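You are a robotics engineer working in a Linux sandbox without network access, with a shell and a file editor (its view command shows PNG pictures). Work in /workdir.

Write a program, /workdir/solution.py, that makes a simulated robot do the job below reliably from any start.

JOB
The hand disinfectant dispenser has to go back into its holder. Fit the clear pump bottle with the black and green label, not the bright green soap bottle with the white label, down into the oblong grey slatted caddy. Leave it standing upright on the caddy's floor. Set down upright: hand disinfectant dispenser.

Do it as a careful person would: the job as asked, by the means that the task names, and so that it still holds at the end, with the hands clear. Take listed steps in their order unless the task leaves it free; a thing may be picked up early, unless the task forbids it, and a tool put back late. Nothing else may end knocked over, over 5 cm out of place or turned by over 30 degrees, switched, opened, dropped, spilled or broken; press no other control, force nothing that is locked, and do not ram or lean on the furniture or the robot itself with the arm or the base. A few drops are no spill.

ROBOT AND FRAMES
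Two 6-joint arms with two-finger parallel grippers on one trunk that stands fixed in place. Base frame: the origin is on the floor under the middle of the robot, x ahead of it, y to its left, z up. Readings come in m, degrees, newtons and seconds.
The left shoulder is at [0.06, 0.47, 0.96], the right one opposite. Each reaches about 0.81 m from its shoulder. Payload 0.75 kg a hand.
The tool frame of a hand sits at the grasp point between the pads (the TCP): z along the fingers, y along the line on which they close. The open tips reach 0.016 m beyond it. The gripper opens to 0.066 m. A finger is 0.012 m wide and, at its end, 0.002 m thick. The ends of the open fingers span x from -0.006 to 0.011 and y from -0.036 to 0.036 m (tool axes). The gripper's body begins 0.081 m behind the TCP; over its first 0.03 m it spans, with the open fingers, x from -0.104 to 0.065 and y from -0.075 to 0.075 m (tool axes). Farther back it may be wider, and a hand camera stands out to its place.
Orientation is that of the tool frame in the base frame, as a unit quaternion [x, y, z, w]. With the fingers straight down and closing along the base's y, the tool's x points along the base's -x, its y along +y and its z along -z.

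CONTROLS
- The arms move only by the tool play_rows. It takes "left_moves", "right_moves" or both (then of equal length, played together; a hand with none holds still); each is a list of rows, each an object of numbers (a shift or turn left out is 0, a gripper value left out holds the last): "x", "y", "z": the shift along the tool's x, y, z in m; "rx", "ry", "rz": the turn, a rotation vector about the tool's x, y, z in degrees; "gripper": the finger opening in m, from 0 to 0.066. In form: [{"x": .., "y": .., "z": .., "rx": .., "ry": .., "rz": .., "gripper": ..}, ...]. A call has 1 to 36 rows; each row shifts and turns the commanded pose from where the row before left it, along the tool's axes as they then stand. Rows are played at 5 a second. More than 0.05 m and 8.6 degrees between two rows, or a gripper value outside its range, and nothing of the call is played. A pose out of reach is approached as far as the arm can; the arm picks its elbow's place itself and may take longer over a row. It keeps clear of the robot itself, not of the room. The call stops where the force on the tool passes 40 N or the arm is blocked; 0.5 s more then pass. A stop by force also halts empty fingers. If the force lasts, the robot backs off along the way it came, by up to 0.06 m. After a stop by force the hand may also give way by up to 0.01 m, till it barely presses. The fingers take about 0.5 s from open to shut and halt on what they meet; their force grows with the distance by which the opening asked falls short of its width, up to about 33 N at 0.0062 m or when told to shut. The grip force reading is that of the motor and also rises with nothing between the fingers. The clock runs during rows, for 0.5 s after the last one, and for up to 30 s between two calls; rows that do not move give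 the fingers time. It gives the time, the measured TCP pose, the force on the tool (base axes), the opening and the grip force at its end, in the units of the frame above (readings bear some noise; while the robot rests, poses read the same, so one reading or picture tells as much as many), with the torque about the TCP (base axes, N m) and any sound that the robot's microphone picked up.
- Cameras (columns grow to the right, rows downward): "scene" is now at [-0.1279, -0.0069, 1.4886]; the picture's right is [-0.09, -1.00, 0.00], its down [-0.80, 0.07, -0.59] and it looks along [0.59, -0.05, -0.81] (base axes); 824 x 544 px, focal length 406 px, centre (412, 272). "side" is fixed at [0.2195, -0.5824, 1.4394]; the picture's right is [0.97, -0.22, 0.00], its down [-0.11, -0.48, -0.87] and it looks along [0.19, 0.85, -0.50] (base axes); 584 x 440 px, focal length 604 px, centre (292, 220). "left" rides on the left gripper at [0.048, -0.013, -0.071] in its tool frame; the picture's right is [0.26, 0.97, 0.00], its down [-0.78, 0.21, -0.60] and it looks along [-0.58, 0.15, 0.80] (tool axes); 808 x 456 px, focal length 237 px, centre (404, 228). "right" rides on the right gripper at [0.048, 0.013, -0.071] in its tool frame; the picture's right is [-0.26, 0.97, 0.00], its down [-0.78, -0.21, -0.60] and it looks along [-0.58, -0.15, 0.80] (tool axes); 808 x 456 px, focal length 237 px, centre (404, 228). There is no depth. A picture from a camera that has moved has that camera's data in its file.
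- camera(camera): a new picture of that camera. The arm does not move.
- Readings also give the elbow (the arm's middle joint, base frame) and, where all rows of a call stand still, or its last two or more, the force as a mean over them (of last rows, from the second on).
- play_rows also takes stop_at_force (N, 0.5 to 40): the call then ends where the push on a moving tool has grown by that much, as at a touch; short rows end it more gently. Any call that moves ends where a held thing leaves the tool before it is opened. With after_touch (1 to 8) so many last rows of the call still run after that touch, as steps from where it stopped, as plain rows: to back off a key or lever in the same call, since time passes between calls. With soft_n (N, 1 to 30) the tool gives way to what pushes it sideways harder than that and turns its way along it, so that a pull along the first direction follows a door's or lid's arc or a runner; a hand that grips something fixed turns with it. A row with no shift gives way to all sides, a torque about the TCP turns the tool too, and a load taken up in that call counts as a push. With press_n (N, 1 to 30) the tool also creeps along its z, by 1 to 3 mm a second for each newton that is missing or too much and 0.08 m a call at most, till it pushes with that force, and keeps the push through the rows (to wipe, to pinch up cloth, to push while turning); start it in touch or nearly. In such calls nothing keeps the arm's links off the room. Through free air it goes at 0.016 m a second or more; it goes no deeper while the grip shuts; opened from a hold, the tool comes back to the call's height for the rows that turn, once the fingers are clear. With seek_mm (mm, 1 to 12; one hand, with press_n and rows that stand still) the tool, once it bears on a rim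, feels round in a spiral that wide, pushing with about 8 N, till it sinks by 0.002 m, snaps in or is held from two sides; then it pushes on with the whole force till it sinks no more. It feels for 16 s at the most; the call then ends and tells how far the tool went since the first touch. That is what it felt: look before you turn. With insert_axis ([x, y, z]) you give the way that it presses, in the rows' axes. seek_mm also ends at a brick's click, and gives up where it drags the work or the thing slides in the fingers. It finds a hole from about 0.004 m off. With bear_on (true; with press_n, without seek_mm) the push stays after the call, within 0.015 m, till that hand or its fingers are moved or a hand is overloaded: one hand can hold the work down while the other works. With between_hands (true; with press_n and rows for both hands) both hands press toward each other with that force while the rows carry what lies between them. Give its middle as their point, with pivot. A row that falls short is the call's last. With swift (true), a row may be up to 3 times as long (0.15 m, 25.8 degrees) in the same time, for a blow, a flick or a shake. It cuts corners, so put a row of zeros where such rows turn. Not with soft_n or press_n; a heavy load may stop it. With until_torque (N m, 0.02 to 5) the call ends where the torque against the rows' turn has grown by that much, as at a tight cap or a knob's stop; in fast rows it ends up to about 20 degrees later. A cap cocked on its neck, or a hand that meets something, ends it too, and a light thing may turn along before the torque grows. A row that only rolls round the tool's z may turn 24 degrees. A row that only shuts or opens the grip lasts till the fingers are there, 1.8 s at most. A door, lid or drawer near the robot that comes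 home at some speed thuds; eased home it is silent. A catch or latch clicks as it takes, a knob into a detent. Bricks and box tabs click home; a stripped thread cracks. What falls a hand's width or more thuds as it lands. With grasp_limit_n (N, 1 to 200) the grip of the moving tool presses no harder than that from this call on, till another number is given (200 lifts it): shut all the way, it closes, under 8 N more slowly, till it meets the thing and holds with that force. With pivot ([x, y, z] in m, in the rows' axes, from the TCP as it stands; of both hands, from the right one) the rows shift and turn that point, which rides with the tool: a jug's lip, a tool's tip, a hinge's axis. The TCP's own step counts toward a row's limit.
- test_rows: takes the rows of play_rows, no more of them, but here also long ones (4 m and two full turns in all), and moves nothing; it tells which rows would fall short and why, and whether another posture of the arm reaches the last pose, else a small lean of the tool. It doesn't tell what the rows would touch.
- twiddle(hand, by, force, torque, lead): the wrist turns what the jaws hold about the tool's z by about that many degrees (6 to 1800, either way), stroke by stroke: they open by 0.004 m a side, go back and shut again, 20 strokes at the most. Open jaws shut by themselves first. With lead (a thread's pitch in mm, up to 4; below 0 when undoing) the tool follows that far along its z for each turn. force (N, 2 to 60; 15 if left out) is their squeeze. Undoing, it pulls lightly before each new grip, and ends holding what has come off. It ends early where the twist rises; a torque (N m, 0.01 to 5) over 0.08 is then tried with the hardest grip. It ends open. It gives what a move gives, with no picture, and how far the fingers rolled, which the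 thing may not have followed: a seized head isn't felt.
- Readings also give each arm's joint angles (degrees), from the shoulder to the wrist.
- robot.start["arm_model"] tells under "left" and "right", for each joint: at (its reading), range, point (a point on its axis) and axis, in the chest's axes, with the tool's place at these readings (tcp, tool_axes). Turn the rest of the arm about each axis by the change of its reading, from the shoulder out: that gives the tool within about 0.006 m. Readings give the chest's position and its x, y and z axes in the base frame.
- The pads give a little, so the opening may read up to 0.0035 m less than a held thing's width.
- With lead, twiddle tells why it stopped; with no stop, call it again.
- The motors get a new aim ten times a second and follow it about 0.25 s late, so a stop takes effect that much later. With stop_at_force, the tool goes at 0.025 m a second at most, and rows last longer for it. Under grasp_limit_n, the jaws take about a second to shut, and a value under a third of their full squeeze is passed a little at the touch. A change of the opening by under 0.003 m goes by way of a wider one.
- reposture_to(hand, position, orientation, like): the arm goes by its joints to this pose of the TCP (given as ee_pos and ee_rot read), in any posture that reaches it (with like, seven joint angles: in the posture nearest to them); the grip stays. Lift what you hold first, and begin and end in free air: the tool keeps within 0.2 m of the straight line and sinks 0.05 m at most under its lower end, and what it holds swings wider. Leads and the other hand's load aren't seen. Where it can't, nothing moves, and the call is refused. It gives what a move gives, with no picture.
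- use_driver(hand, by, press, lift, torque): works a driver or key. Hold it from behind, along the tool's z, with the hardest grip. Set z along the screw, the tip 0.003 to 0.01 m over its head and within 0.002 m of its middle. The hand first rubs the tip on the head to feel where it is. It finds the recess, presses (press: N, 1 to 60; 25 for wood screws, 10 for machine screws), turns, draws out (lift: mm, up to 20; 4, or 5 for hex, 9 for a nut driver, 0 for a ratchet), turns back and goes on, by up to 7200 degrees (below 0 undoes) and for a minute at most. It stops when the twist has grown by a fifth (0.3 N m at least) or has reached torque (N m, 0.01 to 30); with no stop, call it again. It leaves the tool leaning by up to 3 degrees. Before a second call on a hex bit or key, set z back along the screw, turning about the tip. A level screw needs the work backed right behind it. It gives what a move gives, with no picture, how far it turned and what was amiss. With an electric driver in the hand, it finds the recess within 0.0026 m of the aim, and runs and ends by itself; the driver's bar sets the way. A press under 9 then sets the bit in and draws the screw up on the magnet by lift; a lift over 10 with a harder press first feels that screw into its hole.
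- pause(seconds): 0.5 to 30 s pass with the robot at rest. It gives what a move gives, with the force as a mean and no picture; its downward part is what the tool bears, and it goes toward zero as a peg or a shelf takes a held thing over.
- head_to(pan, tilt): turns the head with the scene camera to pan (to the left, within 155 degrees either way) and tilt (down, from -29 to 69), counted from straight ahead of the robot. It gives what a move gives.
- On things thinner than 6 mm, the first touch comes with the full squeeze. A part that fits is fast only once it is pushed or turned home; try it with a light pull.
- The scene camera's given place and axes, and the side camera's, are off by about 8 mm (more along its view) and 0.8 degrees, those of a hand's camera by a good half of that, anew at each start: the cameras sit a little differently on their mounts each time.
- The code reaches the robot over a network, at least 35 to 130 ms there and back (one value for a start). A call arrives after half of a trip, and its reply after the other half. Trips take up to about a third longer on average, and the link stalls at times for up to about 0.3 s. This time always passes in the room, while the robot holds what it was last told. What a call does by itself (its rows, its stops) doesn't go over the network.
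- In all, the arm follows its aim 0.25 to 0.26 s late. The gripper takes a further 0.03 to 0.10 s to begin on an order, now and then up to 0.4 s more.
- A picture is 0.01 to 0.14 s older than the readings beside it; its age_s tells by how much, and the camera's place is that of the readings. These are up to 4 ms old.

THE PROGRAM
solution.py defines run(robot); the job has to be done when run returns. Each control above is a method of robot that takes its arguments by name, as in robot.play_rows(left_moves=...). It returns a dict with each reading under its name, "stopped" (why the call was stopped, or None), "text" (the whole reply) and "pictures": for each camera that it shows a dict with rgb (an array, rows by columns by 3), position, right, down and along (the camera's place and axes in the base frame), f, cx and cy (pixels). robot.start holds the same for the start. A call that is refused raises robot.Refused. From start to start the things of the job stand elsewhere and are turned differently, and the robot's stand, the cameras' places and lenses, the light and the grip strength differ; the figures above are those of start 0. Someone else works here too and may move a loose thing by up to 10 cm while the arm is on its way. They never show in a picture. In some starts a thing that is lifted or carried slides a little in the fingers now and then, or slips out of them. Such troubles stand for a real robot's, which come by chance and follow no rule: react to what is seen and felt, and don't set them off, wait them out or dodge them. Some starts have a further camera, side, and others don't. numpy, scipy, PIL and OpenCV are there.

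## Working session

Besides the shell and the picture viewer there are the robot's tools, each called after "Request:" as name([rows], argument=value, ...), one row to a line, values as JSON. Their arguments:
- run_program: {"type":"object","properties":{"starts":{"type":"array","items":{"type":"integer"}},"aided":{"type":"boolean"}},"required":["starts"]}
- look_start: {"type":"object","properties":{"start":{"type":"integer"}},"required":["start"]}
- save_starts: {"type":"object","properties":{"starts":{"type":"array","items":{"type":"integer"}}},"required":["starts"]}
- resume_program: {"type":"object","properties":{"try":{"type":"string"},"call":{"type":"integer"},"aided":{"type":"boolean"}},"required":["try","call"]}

Start 0 reads:
time_s: 0.0
left_ee_pos: [0.3124, 0.1678, 1.1018]
left_ee_rot: [0.0, 1.0, 0.003, -0.003]
left_force: [0.0, -1.4, 0.5]
left_wrist_torque: [-0.03, -0.05, 0.01]
left_width: 0.066
left_gripper_force: 0.1
left_joint angles: [50.1, 7.9, 0.0, 72.0, 0.0, 100.7, 50.1]
left_elbow: [0.1239, 0.393, 1.2491]
right_ee_pos: [0.2786, -0.0808, 1.0998]
right_ee_rot: [-0.001, 1.0, -0.006, -0.003]
right_force: [-0.5, -1.3, -0.7]
right_wrist_torque: [0.02, -0.03, 0.0]
right_width: 0.066
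right_gripper_force: 0.0
right_joint angles: [60.7, 20.3, 0.0, 54.5, 0.0, 106.1, 60.6]
right_elbow: [0.1381, -0.331, 1.2209]
chest position: [-0.0002, 0.0, 0.9601]
chest axes: [[1.0, 0.0, 0.0], [0.0, 1.0, 0.0], [0.0, 0.0, 1.0]]
head pan, tilt: [-4.9, 53.9]
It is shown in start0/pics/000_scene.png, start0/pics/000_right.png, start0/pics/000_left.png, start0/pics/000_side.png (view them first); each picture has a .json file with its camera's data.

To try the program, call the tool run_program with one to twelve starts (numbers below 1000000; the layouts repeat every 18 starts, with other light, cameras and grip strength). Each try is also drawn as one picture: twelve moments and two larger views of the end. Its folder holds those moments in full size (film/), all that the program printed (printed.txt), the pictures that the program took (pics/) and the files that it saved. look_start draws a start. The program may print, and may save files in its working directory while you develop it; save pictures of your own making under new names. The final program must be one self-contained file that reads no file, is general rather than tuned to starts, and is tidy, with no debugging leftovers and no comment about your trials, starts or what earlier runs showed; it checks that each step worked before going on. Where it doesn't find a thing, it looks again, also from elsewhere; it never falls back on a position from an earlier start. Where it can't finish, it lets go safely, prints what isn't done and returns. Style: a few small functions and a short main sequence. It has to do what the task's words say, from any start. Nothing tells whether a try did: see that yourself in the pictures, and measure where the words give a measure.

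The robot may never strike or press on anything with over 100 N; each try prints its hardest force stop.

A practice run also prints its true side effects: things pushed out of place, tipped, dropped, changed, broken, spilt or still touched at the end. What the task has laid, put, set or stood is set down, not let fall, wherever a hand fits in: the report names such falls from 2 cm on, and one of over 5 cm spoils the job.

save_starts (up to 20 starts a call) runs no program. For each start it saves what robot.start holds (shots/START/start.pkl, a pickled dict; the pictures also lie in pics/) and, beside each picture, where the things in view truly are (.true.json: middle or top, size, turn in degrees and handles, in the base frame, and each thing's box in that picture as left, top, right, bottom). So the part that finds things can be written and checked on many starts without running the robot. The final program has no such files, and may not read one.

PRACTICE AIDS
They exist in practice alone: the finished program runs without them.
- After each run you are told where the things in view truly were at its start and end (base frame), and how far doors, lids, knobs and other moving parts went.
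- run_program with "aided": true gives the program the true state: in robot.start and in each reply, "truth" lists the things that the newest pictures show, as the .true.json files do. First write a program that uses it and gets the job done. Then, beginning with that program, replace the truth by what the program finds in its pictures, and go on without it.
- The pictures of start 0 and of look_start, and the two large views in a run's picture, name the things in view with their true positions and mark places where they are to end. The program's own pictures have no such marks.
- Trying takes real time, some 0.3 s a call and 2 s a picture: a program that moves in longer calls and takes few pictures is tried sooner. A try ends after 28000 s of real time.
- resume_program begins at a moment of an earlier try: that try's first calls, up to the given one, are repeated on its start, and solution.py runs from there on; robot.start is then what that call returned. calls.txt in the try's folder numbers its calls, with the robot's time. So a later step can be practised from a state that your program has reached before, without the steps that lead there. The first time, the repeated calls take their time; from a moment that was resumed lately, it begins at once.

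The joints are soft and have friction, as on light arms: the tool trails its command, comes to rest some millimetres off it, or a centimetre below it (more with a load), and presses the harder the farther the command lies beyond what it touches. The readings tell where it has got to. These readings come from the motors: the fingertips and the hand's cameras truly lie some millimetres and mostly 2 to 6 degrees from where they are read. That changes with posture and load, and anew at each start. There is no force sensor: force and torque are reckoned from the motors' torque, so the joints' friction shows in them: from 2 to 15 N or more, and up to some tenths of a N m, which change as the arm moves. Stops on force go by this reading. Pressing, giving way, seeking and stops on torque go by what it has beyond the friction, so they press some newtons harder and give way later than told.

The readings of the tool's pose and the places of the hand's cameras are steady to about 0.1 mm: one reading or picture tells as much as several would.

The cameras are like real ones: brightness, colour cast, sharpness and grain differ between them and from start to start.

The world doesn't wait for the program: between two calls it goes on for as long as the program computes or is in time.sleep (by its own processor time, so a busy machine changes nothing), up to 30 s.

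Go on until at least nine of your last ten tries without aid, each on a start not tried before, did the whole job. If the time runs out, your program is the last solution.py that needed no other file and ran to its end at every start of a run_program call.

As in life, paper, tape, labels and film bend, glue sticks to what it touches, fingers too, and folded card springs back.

```bash
cd /workdir; ls -laR . | head -50; cat start0/pics/*.json; nproc; python3 -c "import cv2,scipy,numpy;print(cv2.__version__,scipy.__version__,numpy.__version__)"; pip list 2>/dev/null
```

```text
.:
total 16
drwxr-xr-x  4 agent agent 4096 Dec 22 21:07 .
drwxr-xr-x 22 root  root  4096 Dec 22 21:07 ..
drwxr-xr-x  2 agent agent 4096 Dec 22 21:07 pics
drwxr-xr-x  3 agent agent 4096 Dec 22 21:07 start0

./pics:
total 8
drwxr-xr-x 2 agent agent 4096 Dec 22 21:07 .
drwxr-xr-x 4 agent agent 4096 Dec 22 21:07 ..

./start0:
total 12
drwxr-xr-x 3 agent agent 4096 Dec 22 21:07 .
drwxr-xr-x 4 agent agent 4096 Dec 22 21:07 ..
drwxr-xr-x 2 agent agent 4096 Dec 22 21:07 pics

./start0/pics:
total 2060
drwxr-xr-x 2 agent agent   4096 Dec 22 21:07 .
drwxr-xr-x 3 agent agent   4096 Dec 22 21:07 ..
-rw-r--r-- 1 agent agent    198 Jan  1  1970 000_left.json
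-rw-r--r-- 1 agent agent 633840 Jan  1  1970 000_left.png
-rw-r--r-- 1 agent agent    197 Jan  1  1970 000_right.json
-rw-r--r-- 1 agent agent 475303 Jan  1  1970 000_right.png
-rw-r--r-- 1 agent agent    201 Jan  1  1970 000_scene.json
-rw-r--r-- 1 agent agent 571938 Jan  1  1970 000_scene.png
-rw-r--r-- 1 agent agent    197 Jan  1  1970 000_side.json
-rw-r--r-- 1 agent agent 396814 Jan  1  1970 000_side.png
{"position": [0.2652, 0.1546, 1.1723], "right": [-0.2542, 0.9672, 0.0075], "down": [0.7791, 0.2001, 0.5942], "along": [0.5732, 0.1569, -0.8043], "f": 236.8, "cx": 404.0, "cy": 228.0, "age_s": 0.111}{"position": [0.2308, -0.068, 1.1705], "right": [0.2565, 0.9664, -0.015], "down": [0.7794, -0.1977, 0.5945], "along": [0.5715, -0.1642, -0.804], "f": 236.8, "cx": 404.0, "cy": 228.0, "age_s": 0.08}{"position": [-0.1279, -0.0069, 1.4886], "right": [-0.0862, -0.9963, 0.0], "down": [-0.8046, 0.0696, -0.5897], "along": [0.5875, -0.0508, -0.8076], "f": 405.6, "cx": 412.0, "cy": 272.0, "age_s": 0.111}{"position": [0.2195, -0.5824, 1.4394], "right": [0.975, -0.2224, 0.0], "down": [-0.1104, -0.4842, -0.8679], "along": [0.193, 0.8462, -0.4967], "f": 604.4, "cx": 292.0, "cy": 220.0, "age_s": 0.094}2
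4.12.0 1.16.1 2.3.5
```

View /workdir/start0/pics/000_scene.png

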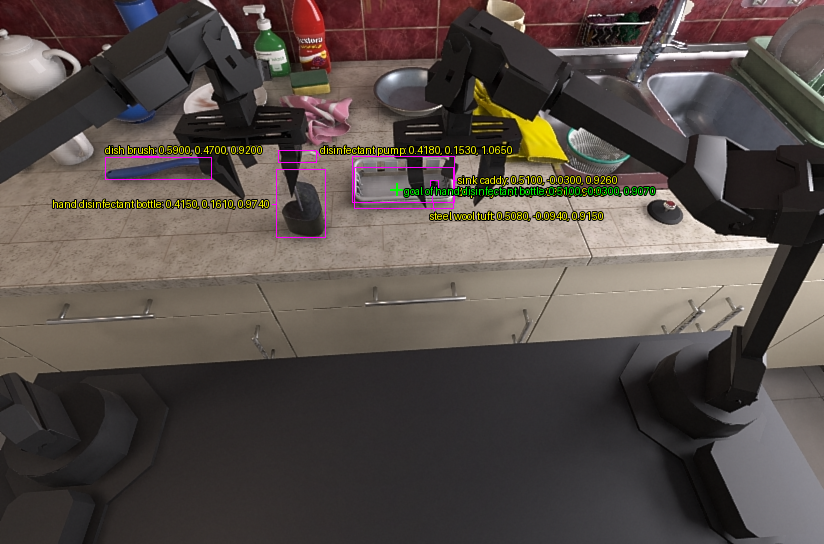

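View /workdir/start0/pics/000_right.png

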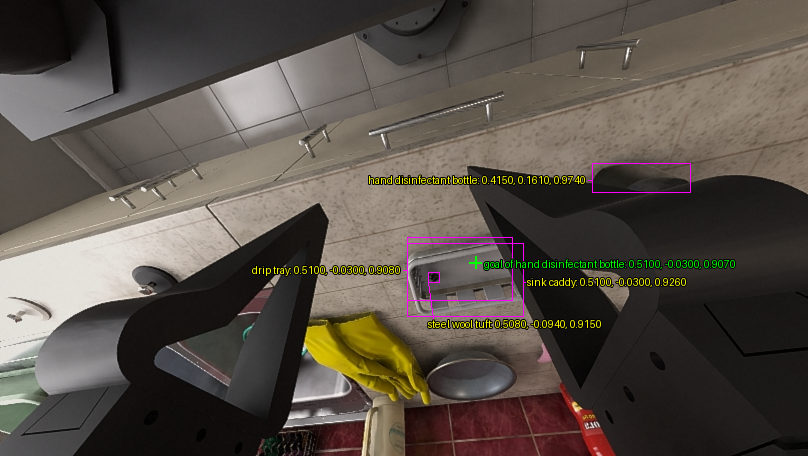

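View /workdir/start0/pics/000_left.png

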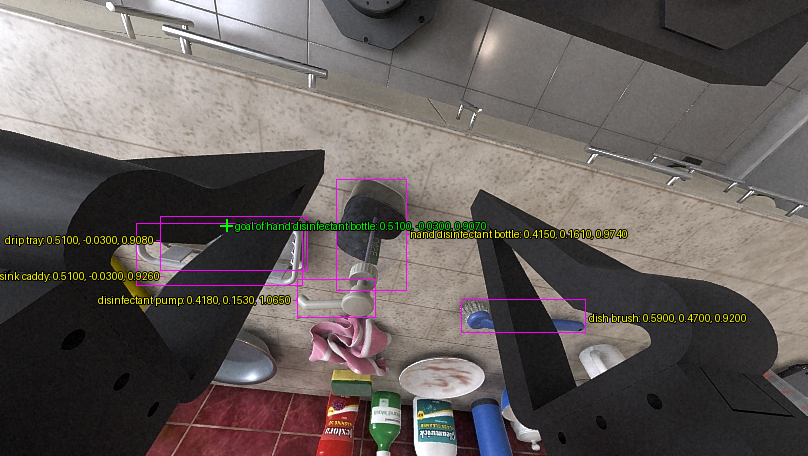

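View /workdir/start0/pics/000_side.png

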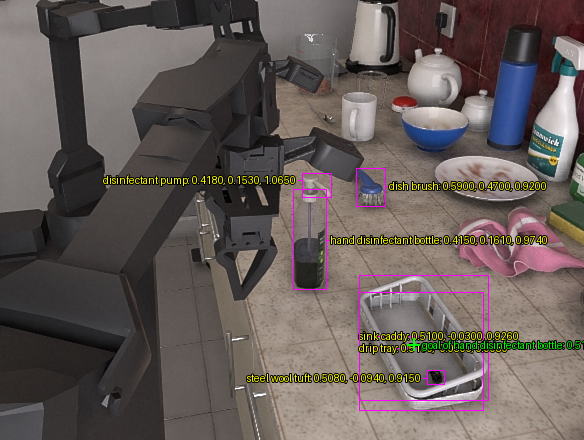

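Request:
save_starts(starts=[0,1,2,3,4,5,6,7,8,9,10,11,12,13,14,15,16,17])

```text
shots/0: start.pkl, pics/000_scene.true.json, pics/000_right.true.json, pics/000_left.true.json, pics/000_side.true.json
shots/1: start.pkl, pics/000_scene.true.json, pics/000_right.true.json, pics/000_left.true.json, pics/000_side.true.json
shots/2: start.pkl, pics/000_scene.true.json, pics/000_right.true.json, pics/000_left.true.json, pics/000_side.true.json
shots/3: start.pkl, pics/000_scene.true.json, pics/000_right.true.json, pics/000_left.true.json, pics/000_side.true.json
shots/4: start.pkl, pics/000_scene.true.json, pics/000_right.true.json, pics/000_left.true.json, pics/000_side.true.json
shots/5: start.pkl, pics/000_scene.true.json, pics/000_right.true.json, pics/000_left.true.json, pics/000_side.true.json
shots/6: start.pkl, pics/000_scene.true.json, pics/000_right.true.json, pics/000_left.true.json, pics/000_side.true.json
shots/7: start.pkl, pics/000_scene.true.json, pics/000_right.true.json, pics/000_left.true.json, pics/000_side.true.json
shots/8: start.pkl, pics/000_scene.true.json, pics/000_right.true.json, pics/000_left.true.json, pics/000_side.true.json
shots/9: start.pkl, pics/000_scene.true.json, pics/000_right.true.json, pics/000_left.true.json, pics/000_side.true.json
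shots/10: start.pkl, pics/000_scene.true.json, pics/000_right.true.json, pics/000_left.true.json, pics/000_side.true.json
shots/11: start.pkl, pics/000_scene.true.json, pics/000_right.true.json, pics/000_left.true.json, pics/000_side.true.json
shots/12: start.pkl, pics/000_scene.true.json, pics/000_right.true.json, pics/000_left.true.json, pics/000_side.true.json
shots/13: start.pkl, pics/000_scene.true.json, pics/000_right.true.json, pics/000_left.true.json, pics/000_side.true.json
shots/14: start.pkl, pics/000_scene.true.json, pics/000_right.true.json, pics/000_left.true.json, pics/000_side.true.json
shots/15: start.pkl, pics/000_scene.true.json, pics/000_right.true.json, pics/000_left.true.json, pics/000_side.true.json
shots/16: start.pkl, pics/000_scene.true.json, pics/000_right.true.json, pics/000_left.true.json, pics/000_side.true.json
shots/17: start.pkl, pics/000_scene.true.json, pics/000_right.true.json, pics/000_left.true.json, pics/000_side.true.json
```

```bash
cd /workdir; ls shots/0 shots/0/pics; cat shots/0/pics/*scene.true.json; echo; cat shots/0/pics/*side.true.json; python3 -c "
import pickle
d=pickle.load(open('shots/0/start.pkl','rb'))
for k,v in d.items():
    if k!='pictures': print(k,':',v)
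print({k:{a:b for a,b in v.items() if a!='rgb'} for k,v in d['pictures'].items()})
"
```

```text
shots/0:
pics
start.pkl

shots/0/pics:
000_left.json
000_left.png
000_left.true.json
000_right.json
000_right.png
000_right.true.json
000_scene.json
000_scene.png
000_scene.true.json
000_side.json
000_side.png
000_side.true.json
{"time_s": 0.0, "things": [{"name": "hand disinfectant bottle", "centre": [0.415, 0.161, 0.974], "size": [0.071, 0.048, 0.148], "yaw": 74.0, "tilt": 0, "foot_top_z": [0.9, 1.047], "box": [276, 169, 325, 237]}, {"name": "sink caddy", "top": [0.51, -0.03, 0.907], "size": [0.164, 0.068], "yaw": -90.0}, {"name": "disinfectant pump", "centre": [0.418, 0.153, 1.065], "handles": [[0.415, 0.161, 1.073]], "moves": "slides", "axis": [0.0, 0.0, -1.0], "now": -0.0, "shut_open": [0.0, 0.009], "box": [278, 150, 316, 162]}, {"name": "steel wool tuft", "centre": [0.508, -0.094, 0.915], "size": [0.015, 0.015, 0.016], "yaw": -90.0, "tilt": 0, "foot_top_z": [0.907, 0.923], "box": [430, 180, 438, 187]}, {"name": "sink caddy", "centre": [0.51, -0.03, 0.926], "size": [0.205, 0.103, 0.046], "yaw": -90.0, "tilt": 0, "foot_top_z": [0.903, 0.949], "box": [352, 156, 454, 202]}, {"name": "drip tray", "centre": [0.51, -0.03, 0.908], "size": [0.2, 0.098, 0.017], "yaw": -90.0, "tilt": 0, "foot_top_z": [0.9, 0.917], "box": [354, 167, 453, 208]}, {"name": "dish brush", "centre": [0.59, 0.47, 0.92], "size": [0.25, 0.05, 0.039], "yaw": -90.0, "tilt": 0, "foot_top_z": [0.9, 0.939], "handles": [[0.589, 0.535, 0.913]], "box": [105, 157, 211, 179]}]}
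{"time_s": 0.0, "things": [{"name": "hand disinfectant bottle", "centre": [0.415, 0.161, 0.974], "size": [0.071, 0.048, 0.148], "yaw": 74.0, "tilt": 0, "foot_top_z": [0.9, 1.047], "box": [293, 189, 326, 289]}, {"name": "sink caddy", "top": [0.51, -0.03, 0.907], "size": [0.164, 0.068], "yaw": -90.0}, {"name": "disinfectant pump", "centre": [0.418, 0.153, 1.065], "handles": [[0.415, 0.161, 1.073]], "moves": "slides", "axis": [0.0, 0.0, -1.0], "now": -0.0, "shut_open": [0.0, 0.009], "box": [302, 173, 331, 197]}, {"name": "steel wool tuft", "centre": [0.508, -0.094, 0.915], "size": [0.015, 0.015, 0.016], "yaw": -90.0, "tilt": 0, "foot_top_z": [0.907, 0.923], "box": [427, 370, 444, 384]}, {"name": "sink caddy", "centre": [0.51, -0.03, 0.926], "size": [0.205, 0.103, 0.046], "yaw": -90.0, "tilt": 0, "foot_top_z": [0.903, 0.949], "box": [359, 275, 488, 400]}, {"name": "drip tray", "centre": [0.51, -0.03, 0.908], "size": [0.2, 0.098, 0.017], "yaw": -90.0, "tilt": 0, "foot_top_z": [0.9, 0.917], "box": [359, 292, 483, 410]}, {"name": "dish brush", "centre": [0.59, 0.47, 0.92], "size": [0.25, 0.05, 0.039], "yaw": -90.0, "tilt": 0, "foot_top_z": [0.9, 0.939], "handles": [[0.589, 0.535, 0.913]], "box": [356, 168, 385, 206]}]}stopped : None
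text : time_s: 0.0
left_ee_pos: [0.3124, 0.1678, 1.1018]
left_ee_rot: [0.0, 1.0, 0.003, -0.003]
left_force: [0.0, -1.4, 0.5]
left_wrist_torque: [-0.03, -0.05, 0.01]
left_width: 0.066
left_gripper_force: 0.1
left_joint angles: [50.1, 7.9, 0.0, 72.0, 0.0, 100.7, 50.1]
left_elbow: [0.1239, 0.393, 1.2491]
right_ee_pos: [0.2786, -0.0808, 1.0998]
right_ee_rot: [-0.001, 1.0, -0.006, -0.003]
right_force: [-0.5, -1.3, -0.7]
right_wrist_torque: [0.02, -0.03, 0.0]
right_width: 0.066
right_gripper_force: 0.0
right_joint angles: [60.7, 20.3, 0.0, 54.5, 0.0, 106.1, 60.6]
right_elbow: [0.1381, -0.331, 1.2209]
chest position: [-0.0002, 0.0, 0.9601]
chest axes: [[1.0, 0.0, 0.0], [0.0, 1.0, 0.0], [0.0, 0.0, 1.0]]
head pan, tilt: [-4.9, 53.9]
time_s : 0.0
left_ee_pos : [0.3124, 0.1678, 1.1018]
left_ee_rot : [0.0, 1.0, 0.003, -0.003]
left_force : [0.0, -1.4, 0.5]
left_wrist_torque : [-0.03, -0.05, 0.01]
left_width : 0.066
left_gripper_force : 0.1
left_joint angles : [50.1, 7.9, 0.0, 72.0, 0.0, 100.7, 50.1]
left_elbow : [0.1239, 0.393, 1.2491]
right_ee_pos : [0.2786, -0.0808, 1.0998]
right_ee_rot : [-0.001, 1.0, -0.006, -0.003]
right_force : [-0.5, -1.3, -0.7]
right_wrist_torque : [0.02, -0.03, 0.0]
right_width : 0.066
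right_gripper_force : 0.0
right_joint angles : [60.7, 20.3, 0.0, 54.5, 0.0, 106.1, 60.6]
right_elbow : [0.1381, -0.331, 1.2209]
chest position : [-0.0002, 0.0, 0.9601]
chest axes : [[1.0, 0.0, 0.0], [0.0, 1.0, 0.0], [0.0, 0.0, 1.0]]
head pan, tilt : [-4.9, 53.9]
arm_model : {'left': {'at': [50.14, 7.93, 0.0, 71.97, 0.0, 100.67, 50.09], 'range': [[-175.0, 175.0], [-104.0, 70.0], [0.0, 0.0], [2.0, 178.0], [-175.0, 175.0], [-105.0, 126.0], [-175.0, 175.0]], 'point': [[0.06, 0.47, -0.048], [0.06, 0.47, 0.0], [0.06, 0.47, 0.0], [0.1243, 0.393, 0.2889], [0.2505, 0.2418, 0.324], [0.3136, 0.1662, 0.3415], [0.3129, 0.167, 0.2368]], 'axis': [[0.0, 0.0, -1.0], [0.7676, 0.6409, 0.0], [0.0, 0.0, 0.0], [0.7676, 0.6409, 0.0], [-0.631, 0.7557, -0.1754], [0.7676, 0.6409, -0.0001], [0.0064, -0.0075, 1.0]], 'slides': [False, False, False, False, False, False, False], 'tcp': [0.3124, 0.1677, 0.1418], 'tool_axes': [[-1.0, 0.0001, 0.0056], [0.0001, 1.0, 0.0075], [-0.0056, 0.0075, -1.0]]}, 'right': {'at': [60.69, 20.28, 0.0, 54.51, 0.03, 106.07, 60.59], 'range': [[-175.0, 175.0], [-104.0, 70.0], [0.0, 0.0], [2.0, 178.0], [-175.0, 175.0], [-105.0, 126.0], [-175.0, 175.0]], 'point': [[0.06, -0.47, -0.0481], [0.06, -0.47, 0.0], [0.06, -0.47, 0.0], [0.1383, -0.3306, 0.2608], [0.2327, -0.1623, 0.3132], [0.28, -0.0782, 0.3395], [0.2792, -0.0796, 0.2347]], 'axis': [[0.0, 0.0, 1.0], [-0.8719, 0.4896, 0.0], [0.0, 0.0, 0.0], [-0.8719, 0.4896, 0.0], [0.4724, 0.8414, 0.2624], [-0.872, 0.4895, 0.0004], [-0.0077, -0.0128, -0.9999]], 'slides': [False, False, False, False, False, False, False], 'tcp': [0.2785, -0.0808, 0.1398], 'tool_axes': [[-1.0, -0.001, 0.0069], [-0.0011, 0.9999, -0.0128], [-0.0069, -0.0128, -0.9999]]}}
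{'scene': {'position': array([-0.1279, -0.0069,  1.4886]), 'right': array([-0.0862, -0.9963,  0.    ]), 'down': array([-0.8046,  0.0696, -0.5897]), 'along': array([ 0.5875, -0.0508, -0.8076]), 'f': 405.6, 'cx': 412.0, 'cy': 272.0, 'age_s': 0.111}, 'right': {'position': array([ 0.2308, -0.068 ,  1.1705]), 'right': array([ 0.2565,  0.9664, -0.015 ]), 'down': array([ 0.7794, -0.1977,  0.5945]), 'along': array([ 0.5715, -0.1642, -0.804 ]), 'f': 236.8, 'cx': 404.0, 'cy': 228.0, 'age_s': 0.08}, 'left': {'position': array([0.2652, 0.1546, 1.1723]), 'right': array([-0.2542,  0.9672,  0.0075]), 'down': array([0.7791, 0.2001, 0.5942]), 'along': array([ 0.5732,  0.1569, -0.8043]), 'f': 236.8, 'cx': 404.0, 'cy': 228.0, 'age_s': 0.111}, 'side': {'position': array([ 0.2195, -0.5824,  1.4394]), 'right': array([ 0.975 , -0.2224,  0.    ]), 'down': array([-0.1104, -0.4842, -0.8679]), 'along': array([ 0.193 ,  0.8462, -0.4967]), 'f': 604.4, 'cx': 292.0, 'cy': 220.0, 'age_s': 0.094}}
```

```bash
cd /workdir; cat > summ.py <<'E'
import json,glob,pickle,sys,os
def truth(s):
    T={}
    for f in glob.glob(f'shots/{s}/pics/*.true.json'):
        for t in json.load(open(f))['things']:
            T[t['name']+('_top' if 'top' in t else '')]=t
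    return T
if __name__=='__main__':
  for s in sorted(map(int,os.listdir('shots'))):
    T=truth(s); d=pickle.load(open(f'shots/{s}/start.pkl','rb'))
    print('==',s,d['left_ee_pos'],d['right_ee_pos'],d['head pan, tilt'],d['chest position'],list(d['pictures']),[round(v['f']) for v in d['pictures'].values()])
    for k,t in sorted(T.items()): print('   ',k,t.get('centre',t.get('top')),t.get('size'),t.get('yaw'),t.get('foot_top_z'),t.get('handles',''))
E
python3 summ.py
python3 -c "
from PIL import Image
for k in range(3):
    W=Image.new('RGB',(824*2,330*3))
    for i in range(6):
        W.paste(Image.open(f'shots/{k*6+i}/pics/000_scene.png').crop((0,0,824,330)),((i%2)*824,(i//2)*330))
    W.save(f'/tmp/m{k}.png')
"
```

```text
== 0 [0.3124, 0.1678, 1.1018] [0.2786, -0.0808, 1.0998] [-4.9, 53.9] [-0.0002, 0.0, 0.9601] ['scene', 'right', 'left', 'side'] [406, 237, 237, 604]
    dish brush [0.59, 0.47, 0.92] [0.25, 0.05, 0.039] -90.0 [0.9, 0.939] [[0.589, 0.535, 0.913]]
    disinfectant pump [0.418, 0.153, 1.065] None None None [[0.415, 0.161, 1.073]]
    drip tray [0.51, -0.03, 0.908] [0.2, 0.098, 0.017] -90.0 [0.9, 0.917] 
    hand disinfectant bottle [0.415, 0.161, 0.974] [0.071, 0.048, 0.148] 74.0 [0.9, 1.047] 
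    sink caddy [0.51, -0.03, 0.926] [0.205, 0.103, 0.046] -90.0 [0.903, 0.949] 
    sink caddy_top [0.51, -0.03, 0.907] [0.164, 0.068] -90.0 None 
    steel wool tuft [0.508, -0.094, 0.915] [0.015, 0.015, 0.016] -90.0 [0.907, 0.923] 
== 1 [0.2854, 0.0544, 1.0999] [0.3037, -0.182, 1.1014] [8.9, 47.2] [-0.0001, 0.0, 0.96] ['scene', 'right', 'left', 'side'] [398, 237, 237, 517]
    disinfectant pump [0.37, -0.01, 1.065] None None None [[0.374, -0.002, 1.073]]
    drip tray [0.51, -0.13, 0.908] [0.2, 0.098, 0.017] -90.0 [0.9, 0.917] 
    hand disinfectant bottle [0.374, -0.002, 0.974] [0.071, 0.048, 0.148] 25.0 [0.9, 1.047] 
    sink caddy [0.51, -0.13, 0.926] [0.205, 0.103, 0.046] -90.0 [0.903, 0.949] 
    sink caddy_top [0.51, -0.13, 0.907] [0.164, 0.068] -90.0 None 
    steel wool tuft [0.508, -0.194, 0.915] [0.015, 0.015, 0.016] -90.0 [0.907, 0.923] 
    store cupboard drawer [0.6, -0.142, 0.777] None None None [[0.3, -0.142, 0.796]]
== 2 [0.314, 0.1644, 1.1014] [0.2721, -0.1025, 1.1007] [18.1, 31.1] [-0.0002, 0.0001, 0.9599] ['scene', 'right', 'left', 'side'] [317, 237, 237, 532]
    dish brush [0.54, 0.42, 0.92] [0.25, 0.05, 0.039] -90.0 [0.9, 0.939] [[0.539, 0.485, 0.913]]
    dish cloth [0.711, 0.119, 0.914] None None None 
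    disinfectant pump [0.449, 0.109, 1.065] None None None [[0.451, 0.117, 1.073]]
    drip tray [0.46, -0.08, 0.908] [0.2, 0.098, 0.017] -90.0 [0.9, 0.917] 
    hand disinfectant bottle [0.451, 0.117, 0.974] [0.071, 0.048, 0.148] 38.0 [0.9, 1.047] 
    sink caddy [0.46, -0.08, 0.926] [0.205, 0.103, 0.046] -90.0 [0.903, 0.949] 
    sink caddy_top [0.46, -0.08, 0.907] [0.164, 0.068] -90.0 None 
    steel wool tuft [0.458, -0.145, 0.915] [0.015, 0.015, 0.016] -90.0 [0.907, 0.923] 
    store cupboard drawer [0.55, -0.092, 0.777] None None None [[0.25, -0.092, 0.796]]
== 3 [0.3391, 0.7059, 1.0879] [0.2686, -0.1099, 1.1005] [-19.9, 35.7] [-0.0001, 0.0, 0.96] ['scene', 'right', 'left', 'side'] [321, 237, 237, 486]
    disinfectant pump [0.535, 0.074, 1.065] None None None [[0.537, 0.083, 1.073]]
    drip tray [0.51, -0.13, 0.908] [0.2, 0.098, 0.017] -90.0 [0.9, 0.917] 
    hand disinfectant bottle [0.537, 0.083, 0.974] [0.071, 0.048, 0.148] 44.0 [0.9, 1.047] 
    measuring jug [0.665, 0.95, 0.972] [0.173, 0.12, 0.145] -70.0 [0.9, 1.045] [[0.693, 0.874, 0.98]]
    mug [0.66, 0.58, 0.947] [0.116, 0.078, 0.095] -120.0 [0.9, 0.995] [[0.633, 0.533, 0.955]]
    sink caddy [0.51, -0.13, 0.926] [0.205, 0.103, 0.046] -90.0 [0.903, 0.949] 
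    sink caddy_top [0.51, -0.13, 0.907] [0.164, 0.068] -90.0 None 
    steel wool tuft [0.508, -0.195, 0.915] [0.015, 0.015, 0.016] -90.0 [0.907, 0.923] 
    teaspoon [0.62, 0.74, 0.907] [0.14, 0.029, 0.014] -80.0 [0.9, 0.914] [[0.617, 0.759, 0.907]]
== 4 [0.3288, 0.2594, 1.1022] [0.2835, -0.0616, 1.1005] [2.7, 42.5] [-0.0001, -0.0001, 0.9601] ['scene', 'right', 'left', 'side'] [351, 237, 237, 516]
    dish brush [0.54, 0.47, 0.92] [0.25, 0.05, 0.039] -90.0 [0.9, 0.939] [[0.539, 0.535, 0.913]]
    dish cloth [0.711, 0.169, 0.914] None None None 
    disinfectant pump [0.362, 0.23, 1.065] None None None [[0.37, 0.233, 1.073]]
    drip tray [0.46, -0.03, 0.908] [0.2, 0.098, 0.017] -90.0 [0.9, 0.917] 
    hand disinfectant bottle [0.37, 0.233, 0.974] [0.071, 0.048, 0.148] -14.0 [0.9, 1.047] 
    sink caddy [0.46, -0.03, 0.926] [0.205, 0.103, 0.046] -90.0 [0.903, 0.949] 
    sink caddy_top [0.46, -0.03, 0.907] [0.164, 0.068] -90.0 None 
    steel wool tuft [0.458, -0.094, 0.915] [0.015, 0.015, 0.016] -90.0 [0.907, 0.923] 
    store cupboard drawer [0.55, -0.042, 0.777] None None None [[0.25, -0.042, 0.796]]
== 5 [0.3092, 0.175, 1.1017] [0.2856, -0.0526, 1.0995] [3.7, 55.9] [-0.0, 0.0002, 0.9599] ['scene', 'right', 'left', 'side'] [374, 237, 237, 562]
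    dish brush [0.54, 0.42, 0.92] [0.25, 0.05, 0.039] -90.0 [0.9, 0.939] [[0.539, 0.485, 0.913]]
    dish cloth [0.711, 0.119, 0.914] None None None 
    disinfectant pump [0.314, 0.229, 1.065] None None None [[0.321, 0.233, 1.073]]
    drip tray [0.46, -0.08, 0.908] [0.2, 0.098, 0.017] -90.0 [0.9, 0.917] 
    hand disinfectant bottle [0.321, 0.233, 0.974] [0.071, 0.048, 0.148] -4.0 [0.9, 1.047] 
    sink caddy [0.46, -0.08, 0.926] [0.205, 0.103, 0.046] -90.0 [0.903, 0.949] 
    sink caddy_top [0.46, -0.08, 0.907] [0.164, 0.068] -90.0 None 
    steel wool tuft [0.458, -0.144, 0.915] [0.015, 0.015, 0.016] -90.0 [0.907, 0.923] 
    store cupboard drawer [0.55, -0.092, 0.777] None None None [[0.25, -0.092, 0.796]]
== 6 [0.3041, 0.1829, 1.1013] [0.278, -0.0824, 1.1002] [3.6, 49.3] [0.0001, -0.0001, 0.9601] ['scene', 'right', 'left', 'side'] [324, 237, 237, 550]
    dish brush [0.54, 0.42, 0.92] [0.25, 0.05, 0.039] -90.0 [0.9, 0.939] [[0.539, 0.485, 0.913]]
    dish cloth [0.711, 0.119, 0.914] None None None 
    disinfectant pump [0.283, 0.162, 1.065] None None None [[0.29, 0.157, 1.073]]
    drip tray [0.46, -0.08, 0.908] [0.2, 0.098, 0.017] -90.0 [0.9, 0.917] 
    hand disinfectant bottle [0.29, 0.157, 0.974] [0.071, 0.048, 0.148] -70.0 [0.9, 1.047] 
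    sink caddy [0.46, -0.08, 0.926] [0.205, 0.103, 0.046] -90.0 [0.903, 0.949] 
    sink caddy_top [0.46, -0.08, 0.907] [0.164, 0.068] -90.0 None 
    steel wool tuft [0.458, -0.145, 0.915] [0.015, 0.015, 0.016] -90.0 [0.907, 0.923] 
    store cupboard drawer [0.55, -0.092, 0.777] None None None [[0.25, -0.092, 0.796]]
== 7 [0.295, 0.1968, 1.1494] [0.2852, -0.0568, 1.1001] [15.7, 42.5] [0.0, -0.0001, 0.96] ['scene', 'right', 'left', 'side'] [404, 237, 237, 528]
    disinfectant pump [0.504, 0.283, 1.065] None None None [[0.508, 0.291, 1.073]]
    drip tray [0.51, -0.03, 0.908] [0.2, 0.098, 0.017] -90.0 [0.9, 0.917] 
    hand disinfectant bottle [0.508, 0.291, 0.974] [0.071, 0.048, 0.148] 30.0 [0.9, 1.047] 
    sink caddy [0.51, -0.03, 0.926] [0.205, 0.103, 0.046] -90.0 [0.903, 0.949] 
    sink caddy_top [0.51, -0.03, 0.907] [0.164, 0.068] -90.0 None 
    steel wool tuft [0.508, -0.094, 0.915] [0.015, 0.015, 0.016] -90.0 [0.907, 0.923] 
== 8 [0.3349, 0.2519, 1.102] [0.2867, -0.0459, 1.0998] [0.2, 41.6] [-0.0001, 0.0, 0.9599] ['scene', 'right', 'left', 'side'] [332, 237, 237, 548]
    dish brush [0.59, 0.47, 0.92] [0.25, 0.05, 0.039] -90.0 [0.9, 0.939] [[0.589, 0.535, 0.913]]
    disinfectant pump [0.57, 0.21, 1.065] None None None [[0.563, 0.205, 1.073]]
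    drip tray [0.51, -0.03, 0.908] [0.2, 0.098, 0.017] -90.0 [0.9, 0.917] 
    hand disinfectant bottle [0.563, 0.205, 0.974] [0.071, 0.048, 0.148] 179.0 [0.9, 1.047] 
    sink caddy [0.51, -0.03, 0.926] [0.205, 0.103, 0.046] -90.0 [0.903, 0.949] 
    sink caddy_top [0.51, -0.03, 0.907] [0.164, 0.068] -90.0 None 
    steel wool tuft [0.508, -0.094, 0.915] [0.015, 0.015, 0.016] -90.0 [0.907, 0.923] 
== 9 [0.278, 0.0835, 1.1014] [0.3091, -0.1733, 1.1246] [-14.8, 48.2] [-0.0001, 0.0001, 0.9601] ['scene', 'right', 'left', 'side'] [326, 237, 237, 604]
    dish brush [0.54, 0.37, 0.92] [0.25, 0.05, 0.039] -90.0 [0.9, 0.939] [[0.539, 0.435, 0.913]]
    disinfectant pump [0.371, 0.078, 1.065] None None None [[0.365, 0.072, 1.073]]
    drip tray [0.46, -0.13, 0.908] [0.2, 0.098, 0.017] -90.0 [0.9, 0.917] 
    hand disinfectant bottle [0.365, 0.072, 0.974] [0.071, 0.048, 0.148] -172.0 [0.9, 1.047] 
    sink caddy [0.46, -0.13, 0.926] [0.205, 0.103, 0.046] -90.0 [0.903, 0.949] 
    sink caddy_top [0.46, -0.13, 0.907] [0.164, 0.068] -90.0 None 
    steel wool tuft [0.458, -0.195, 0.915] [0.015, 0.015, 0.016] -90.0 [0.907, 0.923] 
    store cupboard drawer [0.55, -0.142, 0.777] None None None [[0.25, -0.142, 0.796]]
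== 10 [0.3047, 0.7416, 1.0884] [0.2834, -0.0624, 1.0998] [16.5, 38.3] [-0.0002, -0.0001, 0.9598] ['scene', 'right', 'left', 'side'] [418, 237, 237, 604]
    disinfectant pump [0.44, 0.157, 1.065] None None None [[0.432, 0.161, 1.073]]
    drip tray [0.46, -0.08, 0.908] [0.2, 0.098, 0.017] -90.0 [0.9, 0.917] 
    hand disinfectant bottle [0.432, 0.161, 0.974] [0.071, 0.048, 0.148] 121.0 [0.9, 1.047] 
    measuring jug [0.615, 1.0, 0.972] [0.173, 0.12, 0.145] -70.0 [0.9, 1.045] [[0.643, 0.924, 0.98]]
    mug [0.61, 0.63, 0.947] [0.116, 0.078, 0.095] -120.0 [0.9, 0.995] [[0.583, 0.583, 0.955]]
    sink caddy [0.46, -0.08, 0.926] [0.205, 0.103, 0.046] -90.0 [0.903, 0.949] 
    sink caddy_top [0.46, -0.08, 0.907] [0.164, 0.068] -90.0 None 
    steel wool tuft [0.458, -0.145, 0.915] [0.015, 0.015, 0.016] -90.0 [0.907, 0.923] 
    store cupboard drawer [0.55, -0.092, 0.777] None None None [[0.25, -0.092, 0.796]]
    teaspoon [0.57, 0.79, 0.907] [0.14, 0.029, 0.014] -80.0 [0.9, 0.914] [[0.567, 0.809, 0.907]]
    tumbler [0.71, 0.82, 0.946] [0.08, 0.078, 0.092] -90.0 [0.9, 0.992] 
== 11 [0.2592, 0.1309, 1.101] [0.2694, -0.1089, 1.101] [10.9, 53.3] [-0.0, -0.0, 0.9599] ['scene', 'right', 'left', 'side'] [347, 237, 237, 462]
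    dish brush [0.59, 0.37, 0.92] [0.25, 0.05, 0.039] -90.0 [0.9, 0.939] [[0.589, 0.435, 0.913]]
    disinfectant pump [0.36, 0.148, 1.065] None None None [[0.361, 0.139, 1.073]]
    drip tray [0.51, -0.13, 0.908] [0.2, 0.098, 0.017] -90.0 [0.9, 0.917] 
    hand disinfectant bottle [0.361, 0.139, 0.974] [0.071, 0.048, 0.148] -122.0 [0.9, 1.047] 
    sink caddy [0.51, -0.13, 0.926] [0.205, 0.103, 0.046] -90.0 [0.903, 0.949] 
    sink caddy_top [0.51, -0.13, 0.907] [0.164, 0.068] -90.0 None 
    steel wool tuft [0.508, -0.195, 0.915] [0.015, 0.015, 0.016] -90.0 [0.907, 0.923] 
== 12 [0.3538, 0.6879, 1.0863] [0.3117, -0.1683, 1.1009] [1.3, 37.2] [0.0001, -0.0001, 0.9601] ['scene', 'right', 'left', 'side'] [324, 237, 237, 488]
    disinfectant pump [0.431, 0.135, 1.065] None None None [[0.431, 0.126, 1.073]]
    drip tray [0.51, -0.23, 0.908] [0.2, 0.098, 0.017] -90.0 [0.9, 0.917] 
    hand disinfectant bottle [0.431, 0.126, 0.974] [0.071, 0.048, 0.148] -127.0 [0.9, 1.047] 
    measuring jug [0.665, 0.85, 0.972] [0.173, 0.12, 0.145] -70.0 [0.9, 1.045] [[0.692, 0.774, 0.98]]
    mug [0.66, 0.48, 0.947] [0.116, 0.078, 0.095] -120.0 [0.9, 0.995] [[0.633, 0.434, 0.955]]
    sink caddy [0.51, -0.23, 0.926] [0.205, 0.103, 0.046] -90.0 [0.903, 0.949] 
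    sink caddy_top [0.51, -0.23, 0.907] [0.164, 0.068] -90.0 None 
    steel wool tuft [0.508, -0.294, 0.915] [0.015, 0.015, 0.016] -90.0 [0.907, 0.923] 
    store cupboard drawer [0.6, -0.242, 0.777] None None None [[0.3, -0.242, 0.796]]
    teaspoon [0.62, 0.64, 0.907] [0.14, 0.029, 0.014] -80.0 [0.9, 0.914] [[0.617, 0.659, 0.907]]
    tumbler [0.76, 0.67, 0.946] [0.08, 0.078, 0.092] -90.0 [0.9, 0.992] 
== 13 [0.3156, 0.7314, 1.0876] [0.2632, -0.1218, 1.1009] [11.3, 45.2] [0.0, 0.0001, 0.9599] ['scene', 'right', 'left', 'side'] [368, 237, 237, 604]
    dish brush [0.54, 0.42, 0.92] [0.25, 0.05, 0.039] -90.0 [0.9, 0.939] [[0.539, 0.485, 0.913]]
    disinfectant pump [0.388, 0.113, 1.065] None None None [[0.391, 0.121, 1.073]]
    drip tray [0.46, -0.08, 0.908] [0.2, 0.098, 0.017] -90.0 [0.9, 0.917] 
    hand disinfectant bottle [0.391, 0.121, 0.974] [0.071, 0.048, 0.148] 34.0 [0.9, 1.047] 
    measuring jug [0.615, 1.0, 0.972] [0.173, 0.12, 0.145] -70.0 [0.9, 1.045] [[0.643, 0.924, 0.98]]
    mug [0.61, 0.63, 0.947] [0.116, 0.078, 0.095] -120.0 [0.9, 0.995] [[0.583, 0.583, 0.955]]
    pan cupboard drawer [0.55, 0.516, 0.777] None None None [[0.25, 0.516, 0.796]]
    sink caddy [0.46, -0.08, 0.926] [0.205, 0.103, 0.046] -90.0 [0.903, 0.949] 
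    sink caddy_top [0.46, -0.08, 0.907] [0.164, 0.068] -90.0 None 
    steel wool tuft [0.458, -0.145, 0.915] [0.015, 0.015, 0.016] -90.0 [0.907, 0.923] 
    store cupboard drawer [0.55, -0.092, 0.777] None None None [[0.25, -0.092, 0.796]]
    teaspoon [0.57, 0.79, 0.907] [0.14, 0.029, 0.014] -80.0 [0.9, 0.914] [[0.567, 0.809, 0.907]]
    tumbler [0.71, 0.82, 0.946] [0.08, 0.078, 0.092] -90.0 [0.9, 0.992] 
== 14 [0.3381, 0.2471, 1.1012] [0.2847, -0.0582, 1.1] [-0.5, 58.4] [-0.0, -0.0002, 0.96] ['scene', 'right', 'left', 'side'] [375, 237, 237, 604]
    dish brush [0.54, 0.42, 0.92] [0.25, 0.05, 0.039] -90.0 [0.9, 0.939] [[0.539, 0.485, 0.913]]
    dish cloth [0.711, 0.119, 0.914] None None None 
    disinfectant pump [0.3, 0.237, 1.065] None None None [[0.307, 0.243, 1.073]]
    drip tray [0.46, -0.08, 0.908] [0.2, 0.098, 0.017] -90.0 [0.9, 0.917] 
    hand disinfectant bottle [0.307, 0.243, 0.974] [0.071, 0.048, 0.148] 4.0 [0.9, 1.047] 
    sink caddy [0.46, -0.08, 0.926] [0.205, 0.103, 0.046] -90.0 [0.903, 0.949] 
    sink caddy_top [0.46, -0.08, 0.907] [0.164, 0.068] -90.0 None 
    steel wool tuft [0.458, -0.145, 0.915] [0.015, 0.015, 0.016] -90.0 [0.907, 0.923] 
    store cupboard drawer [0.55, -0.092, 0.777] None None None [[0.25, -0.092, 0.796]]
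== 15 [0.3212, 0.2687, 1.1024] [0.2816, -0.068, 1.1006] [22.5, 46.3] [0.0, -0.0001, 0.9602] ['scene', 'right', 'left', 'side'] [321, 237, 237, 573]
    dish brush [0.54, 0.47, 0.92] [0.25, 0.05, 0.039] -90.0 [0.9, 0.939] [[0.539, 0.535, 0.913]]
    dish cloth [0.711, 0.169, 0.914] None None None 
    disinfectant pump [0.548, 0.264, 1.065] None None None [[0.545, 0.256, 1.073]]
    drip tray [0.46, -0.03, 0.908] [0.2, 0.098, 0.017] -90.0 [0.9, 0.917] 
    hand disinfectant bottle [0.545, 0.256, 0.974] [0.071, 0.048, 0.148] -145.0 [0.9, 1.047] 
    sink caddy [0.46, -0.03, 0.926] [0.205, 0.103, 0.046] -90.0 [0.903, 0.949] 
    sink caddy_top [0.46, -0.03, 0.907] [0.164, 0.068] -90.0 None 
    steel wool tuft [0.458, -0.094, 0.915] [0.015, 0.015, 0.016] -90.0 [0.907, 0.923] 
    store cupboard drawer [0.55, -0.042, 0.777] None None None [[0.25, -0.042, 0.796]]
== 16 [0.3178, 0.7292, 1.0906] [0.2758, -0.0901, 1.1006] [0.0, 34.7] [-0.0002, 0.0, 0.96] ['scene', 'right', 'left', 'side'] [355, 237, 237, 498]
    disinfectant pump [0.538, 0.121, 1.065] None None None [[0.547, 0.123, 1.073]]
    drip tray [0.51, -0.08, 0.908] [0.2, 0.098, 0.017] -90.0 [0.9, 0.917] 
    hand disinfectant bottle [0.547, 0.123, 0.974] [0.071, 0.048, 0.148] -26.0 [0.9, 1.047] 
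    mug [0.66, 0.63, 0.947] [0.116, 0.078, 0.095] -120.0 [0.9, 0.995] [[0.633, 0.583, 0.955]]
    sink caddy [0.51, -0.08, 0.926] [0.205, 0.103, 0.046] -90.0 [0.903, 0.949] 
    sink caddy_top [0.51, -0.08, 0.907] [0.164, 0.068] -90.0 None 
    steel wool tuft [0.508, -0.145, 0.915] [0.015, 0.015, 0.016] -90.0 [0.907, 0.923] 
    teaspoon [0.62, 0.79, 0.907] [0.14, 0.029, 0.014] -80.0 [0.9, 0.914] [[0.617, 0.809, 0.907]]
== 17 [0.3226, 0.724, 1.0885] [0.2707, -0.1051, 1.1006] [12.4, 41.8] [-0.0, -0.0002, 0.9601] ['scene', 'right', 'left', 'side'] [322, 237, 237, 604]
    disinfectant pump [0.4, 0.2, 1.065] None None None [[0.406, 0.194, 1.073]]
    drip tray [0.46, -0.18, 0.908] [0.2, 0.098, 0.017] -90.0 [0.9, 0.917] 
    hand disinfectant bottle [0.406, 0.194, 0.974] [0.071, 0.048, 0.148] -80.0 [0.9, 1.047] 
    kitchen scale tare button [0.549, 1.035, 0.919] None None None [[0.549, 1.035, 0.921]]
    measuring jug [0.615, 0.9, 0.972] [0.173, 0.12, 0.145] -70.0 [0.9, 1.045] [[0.643, 0.824, 0.98]]
    mug [0.61, 0.53, 0.947] [0.116, 0.078, 0.095] -120.0 [0.9, 0.995] [[0.583, 0.483, 0.955]]
    sink caddy [0.46, -0.18, 0.926] [0.205, 0.103, 0.046] -90.0 [0.903, 0.949] 
    sink caddy_top [0.46, -0.18, 0.907] [0.164, 0.068] -90.0 None 
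    steel wool tuft [0.458, -0.245, 0.915] [0.015, 0.015, 0.016] -90.0 [0.907, 0.923] 
    store cupboard drawer [0.55, -0.192, 0.777] None None None [[0.25, -0.192, 0.796]]
    teaspoon [0.57, 0.69, 0.907] [0.14, 0.029, 0.014] -80.0 [0.9, 0.914] [[0.567, 0.709, 0.907]]
    tumbler [0.71, 0.72, 0.946] [0.08, 0.078, 0.092] -90.0 [0.9, 0.992] 
```

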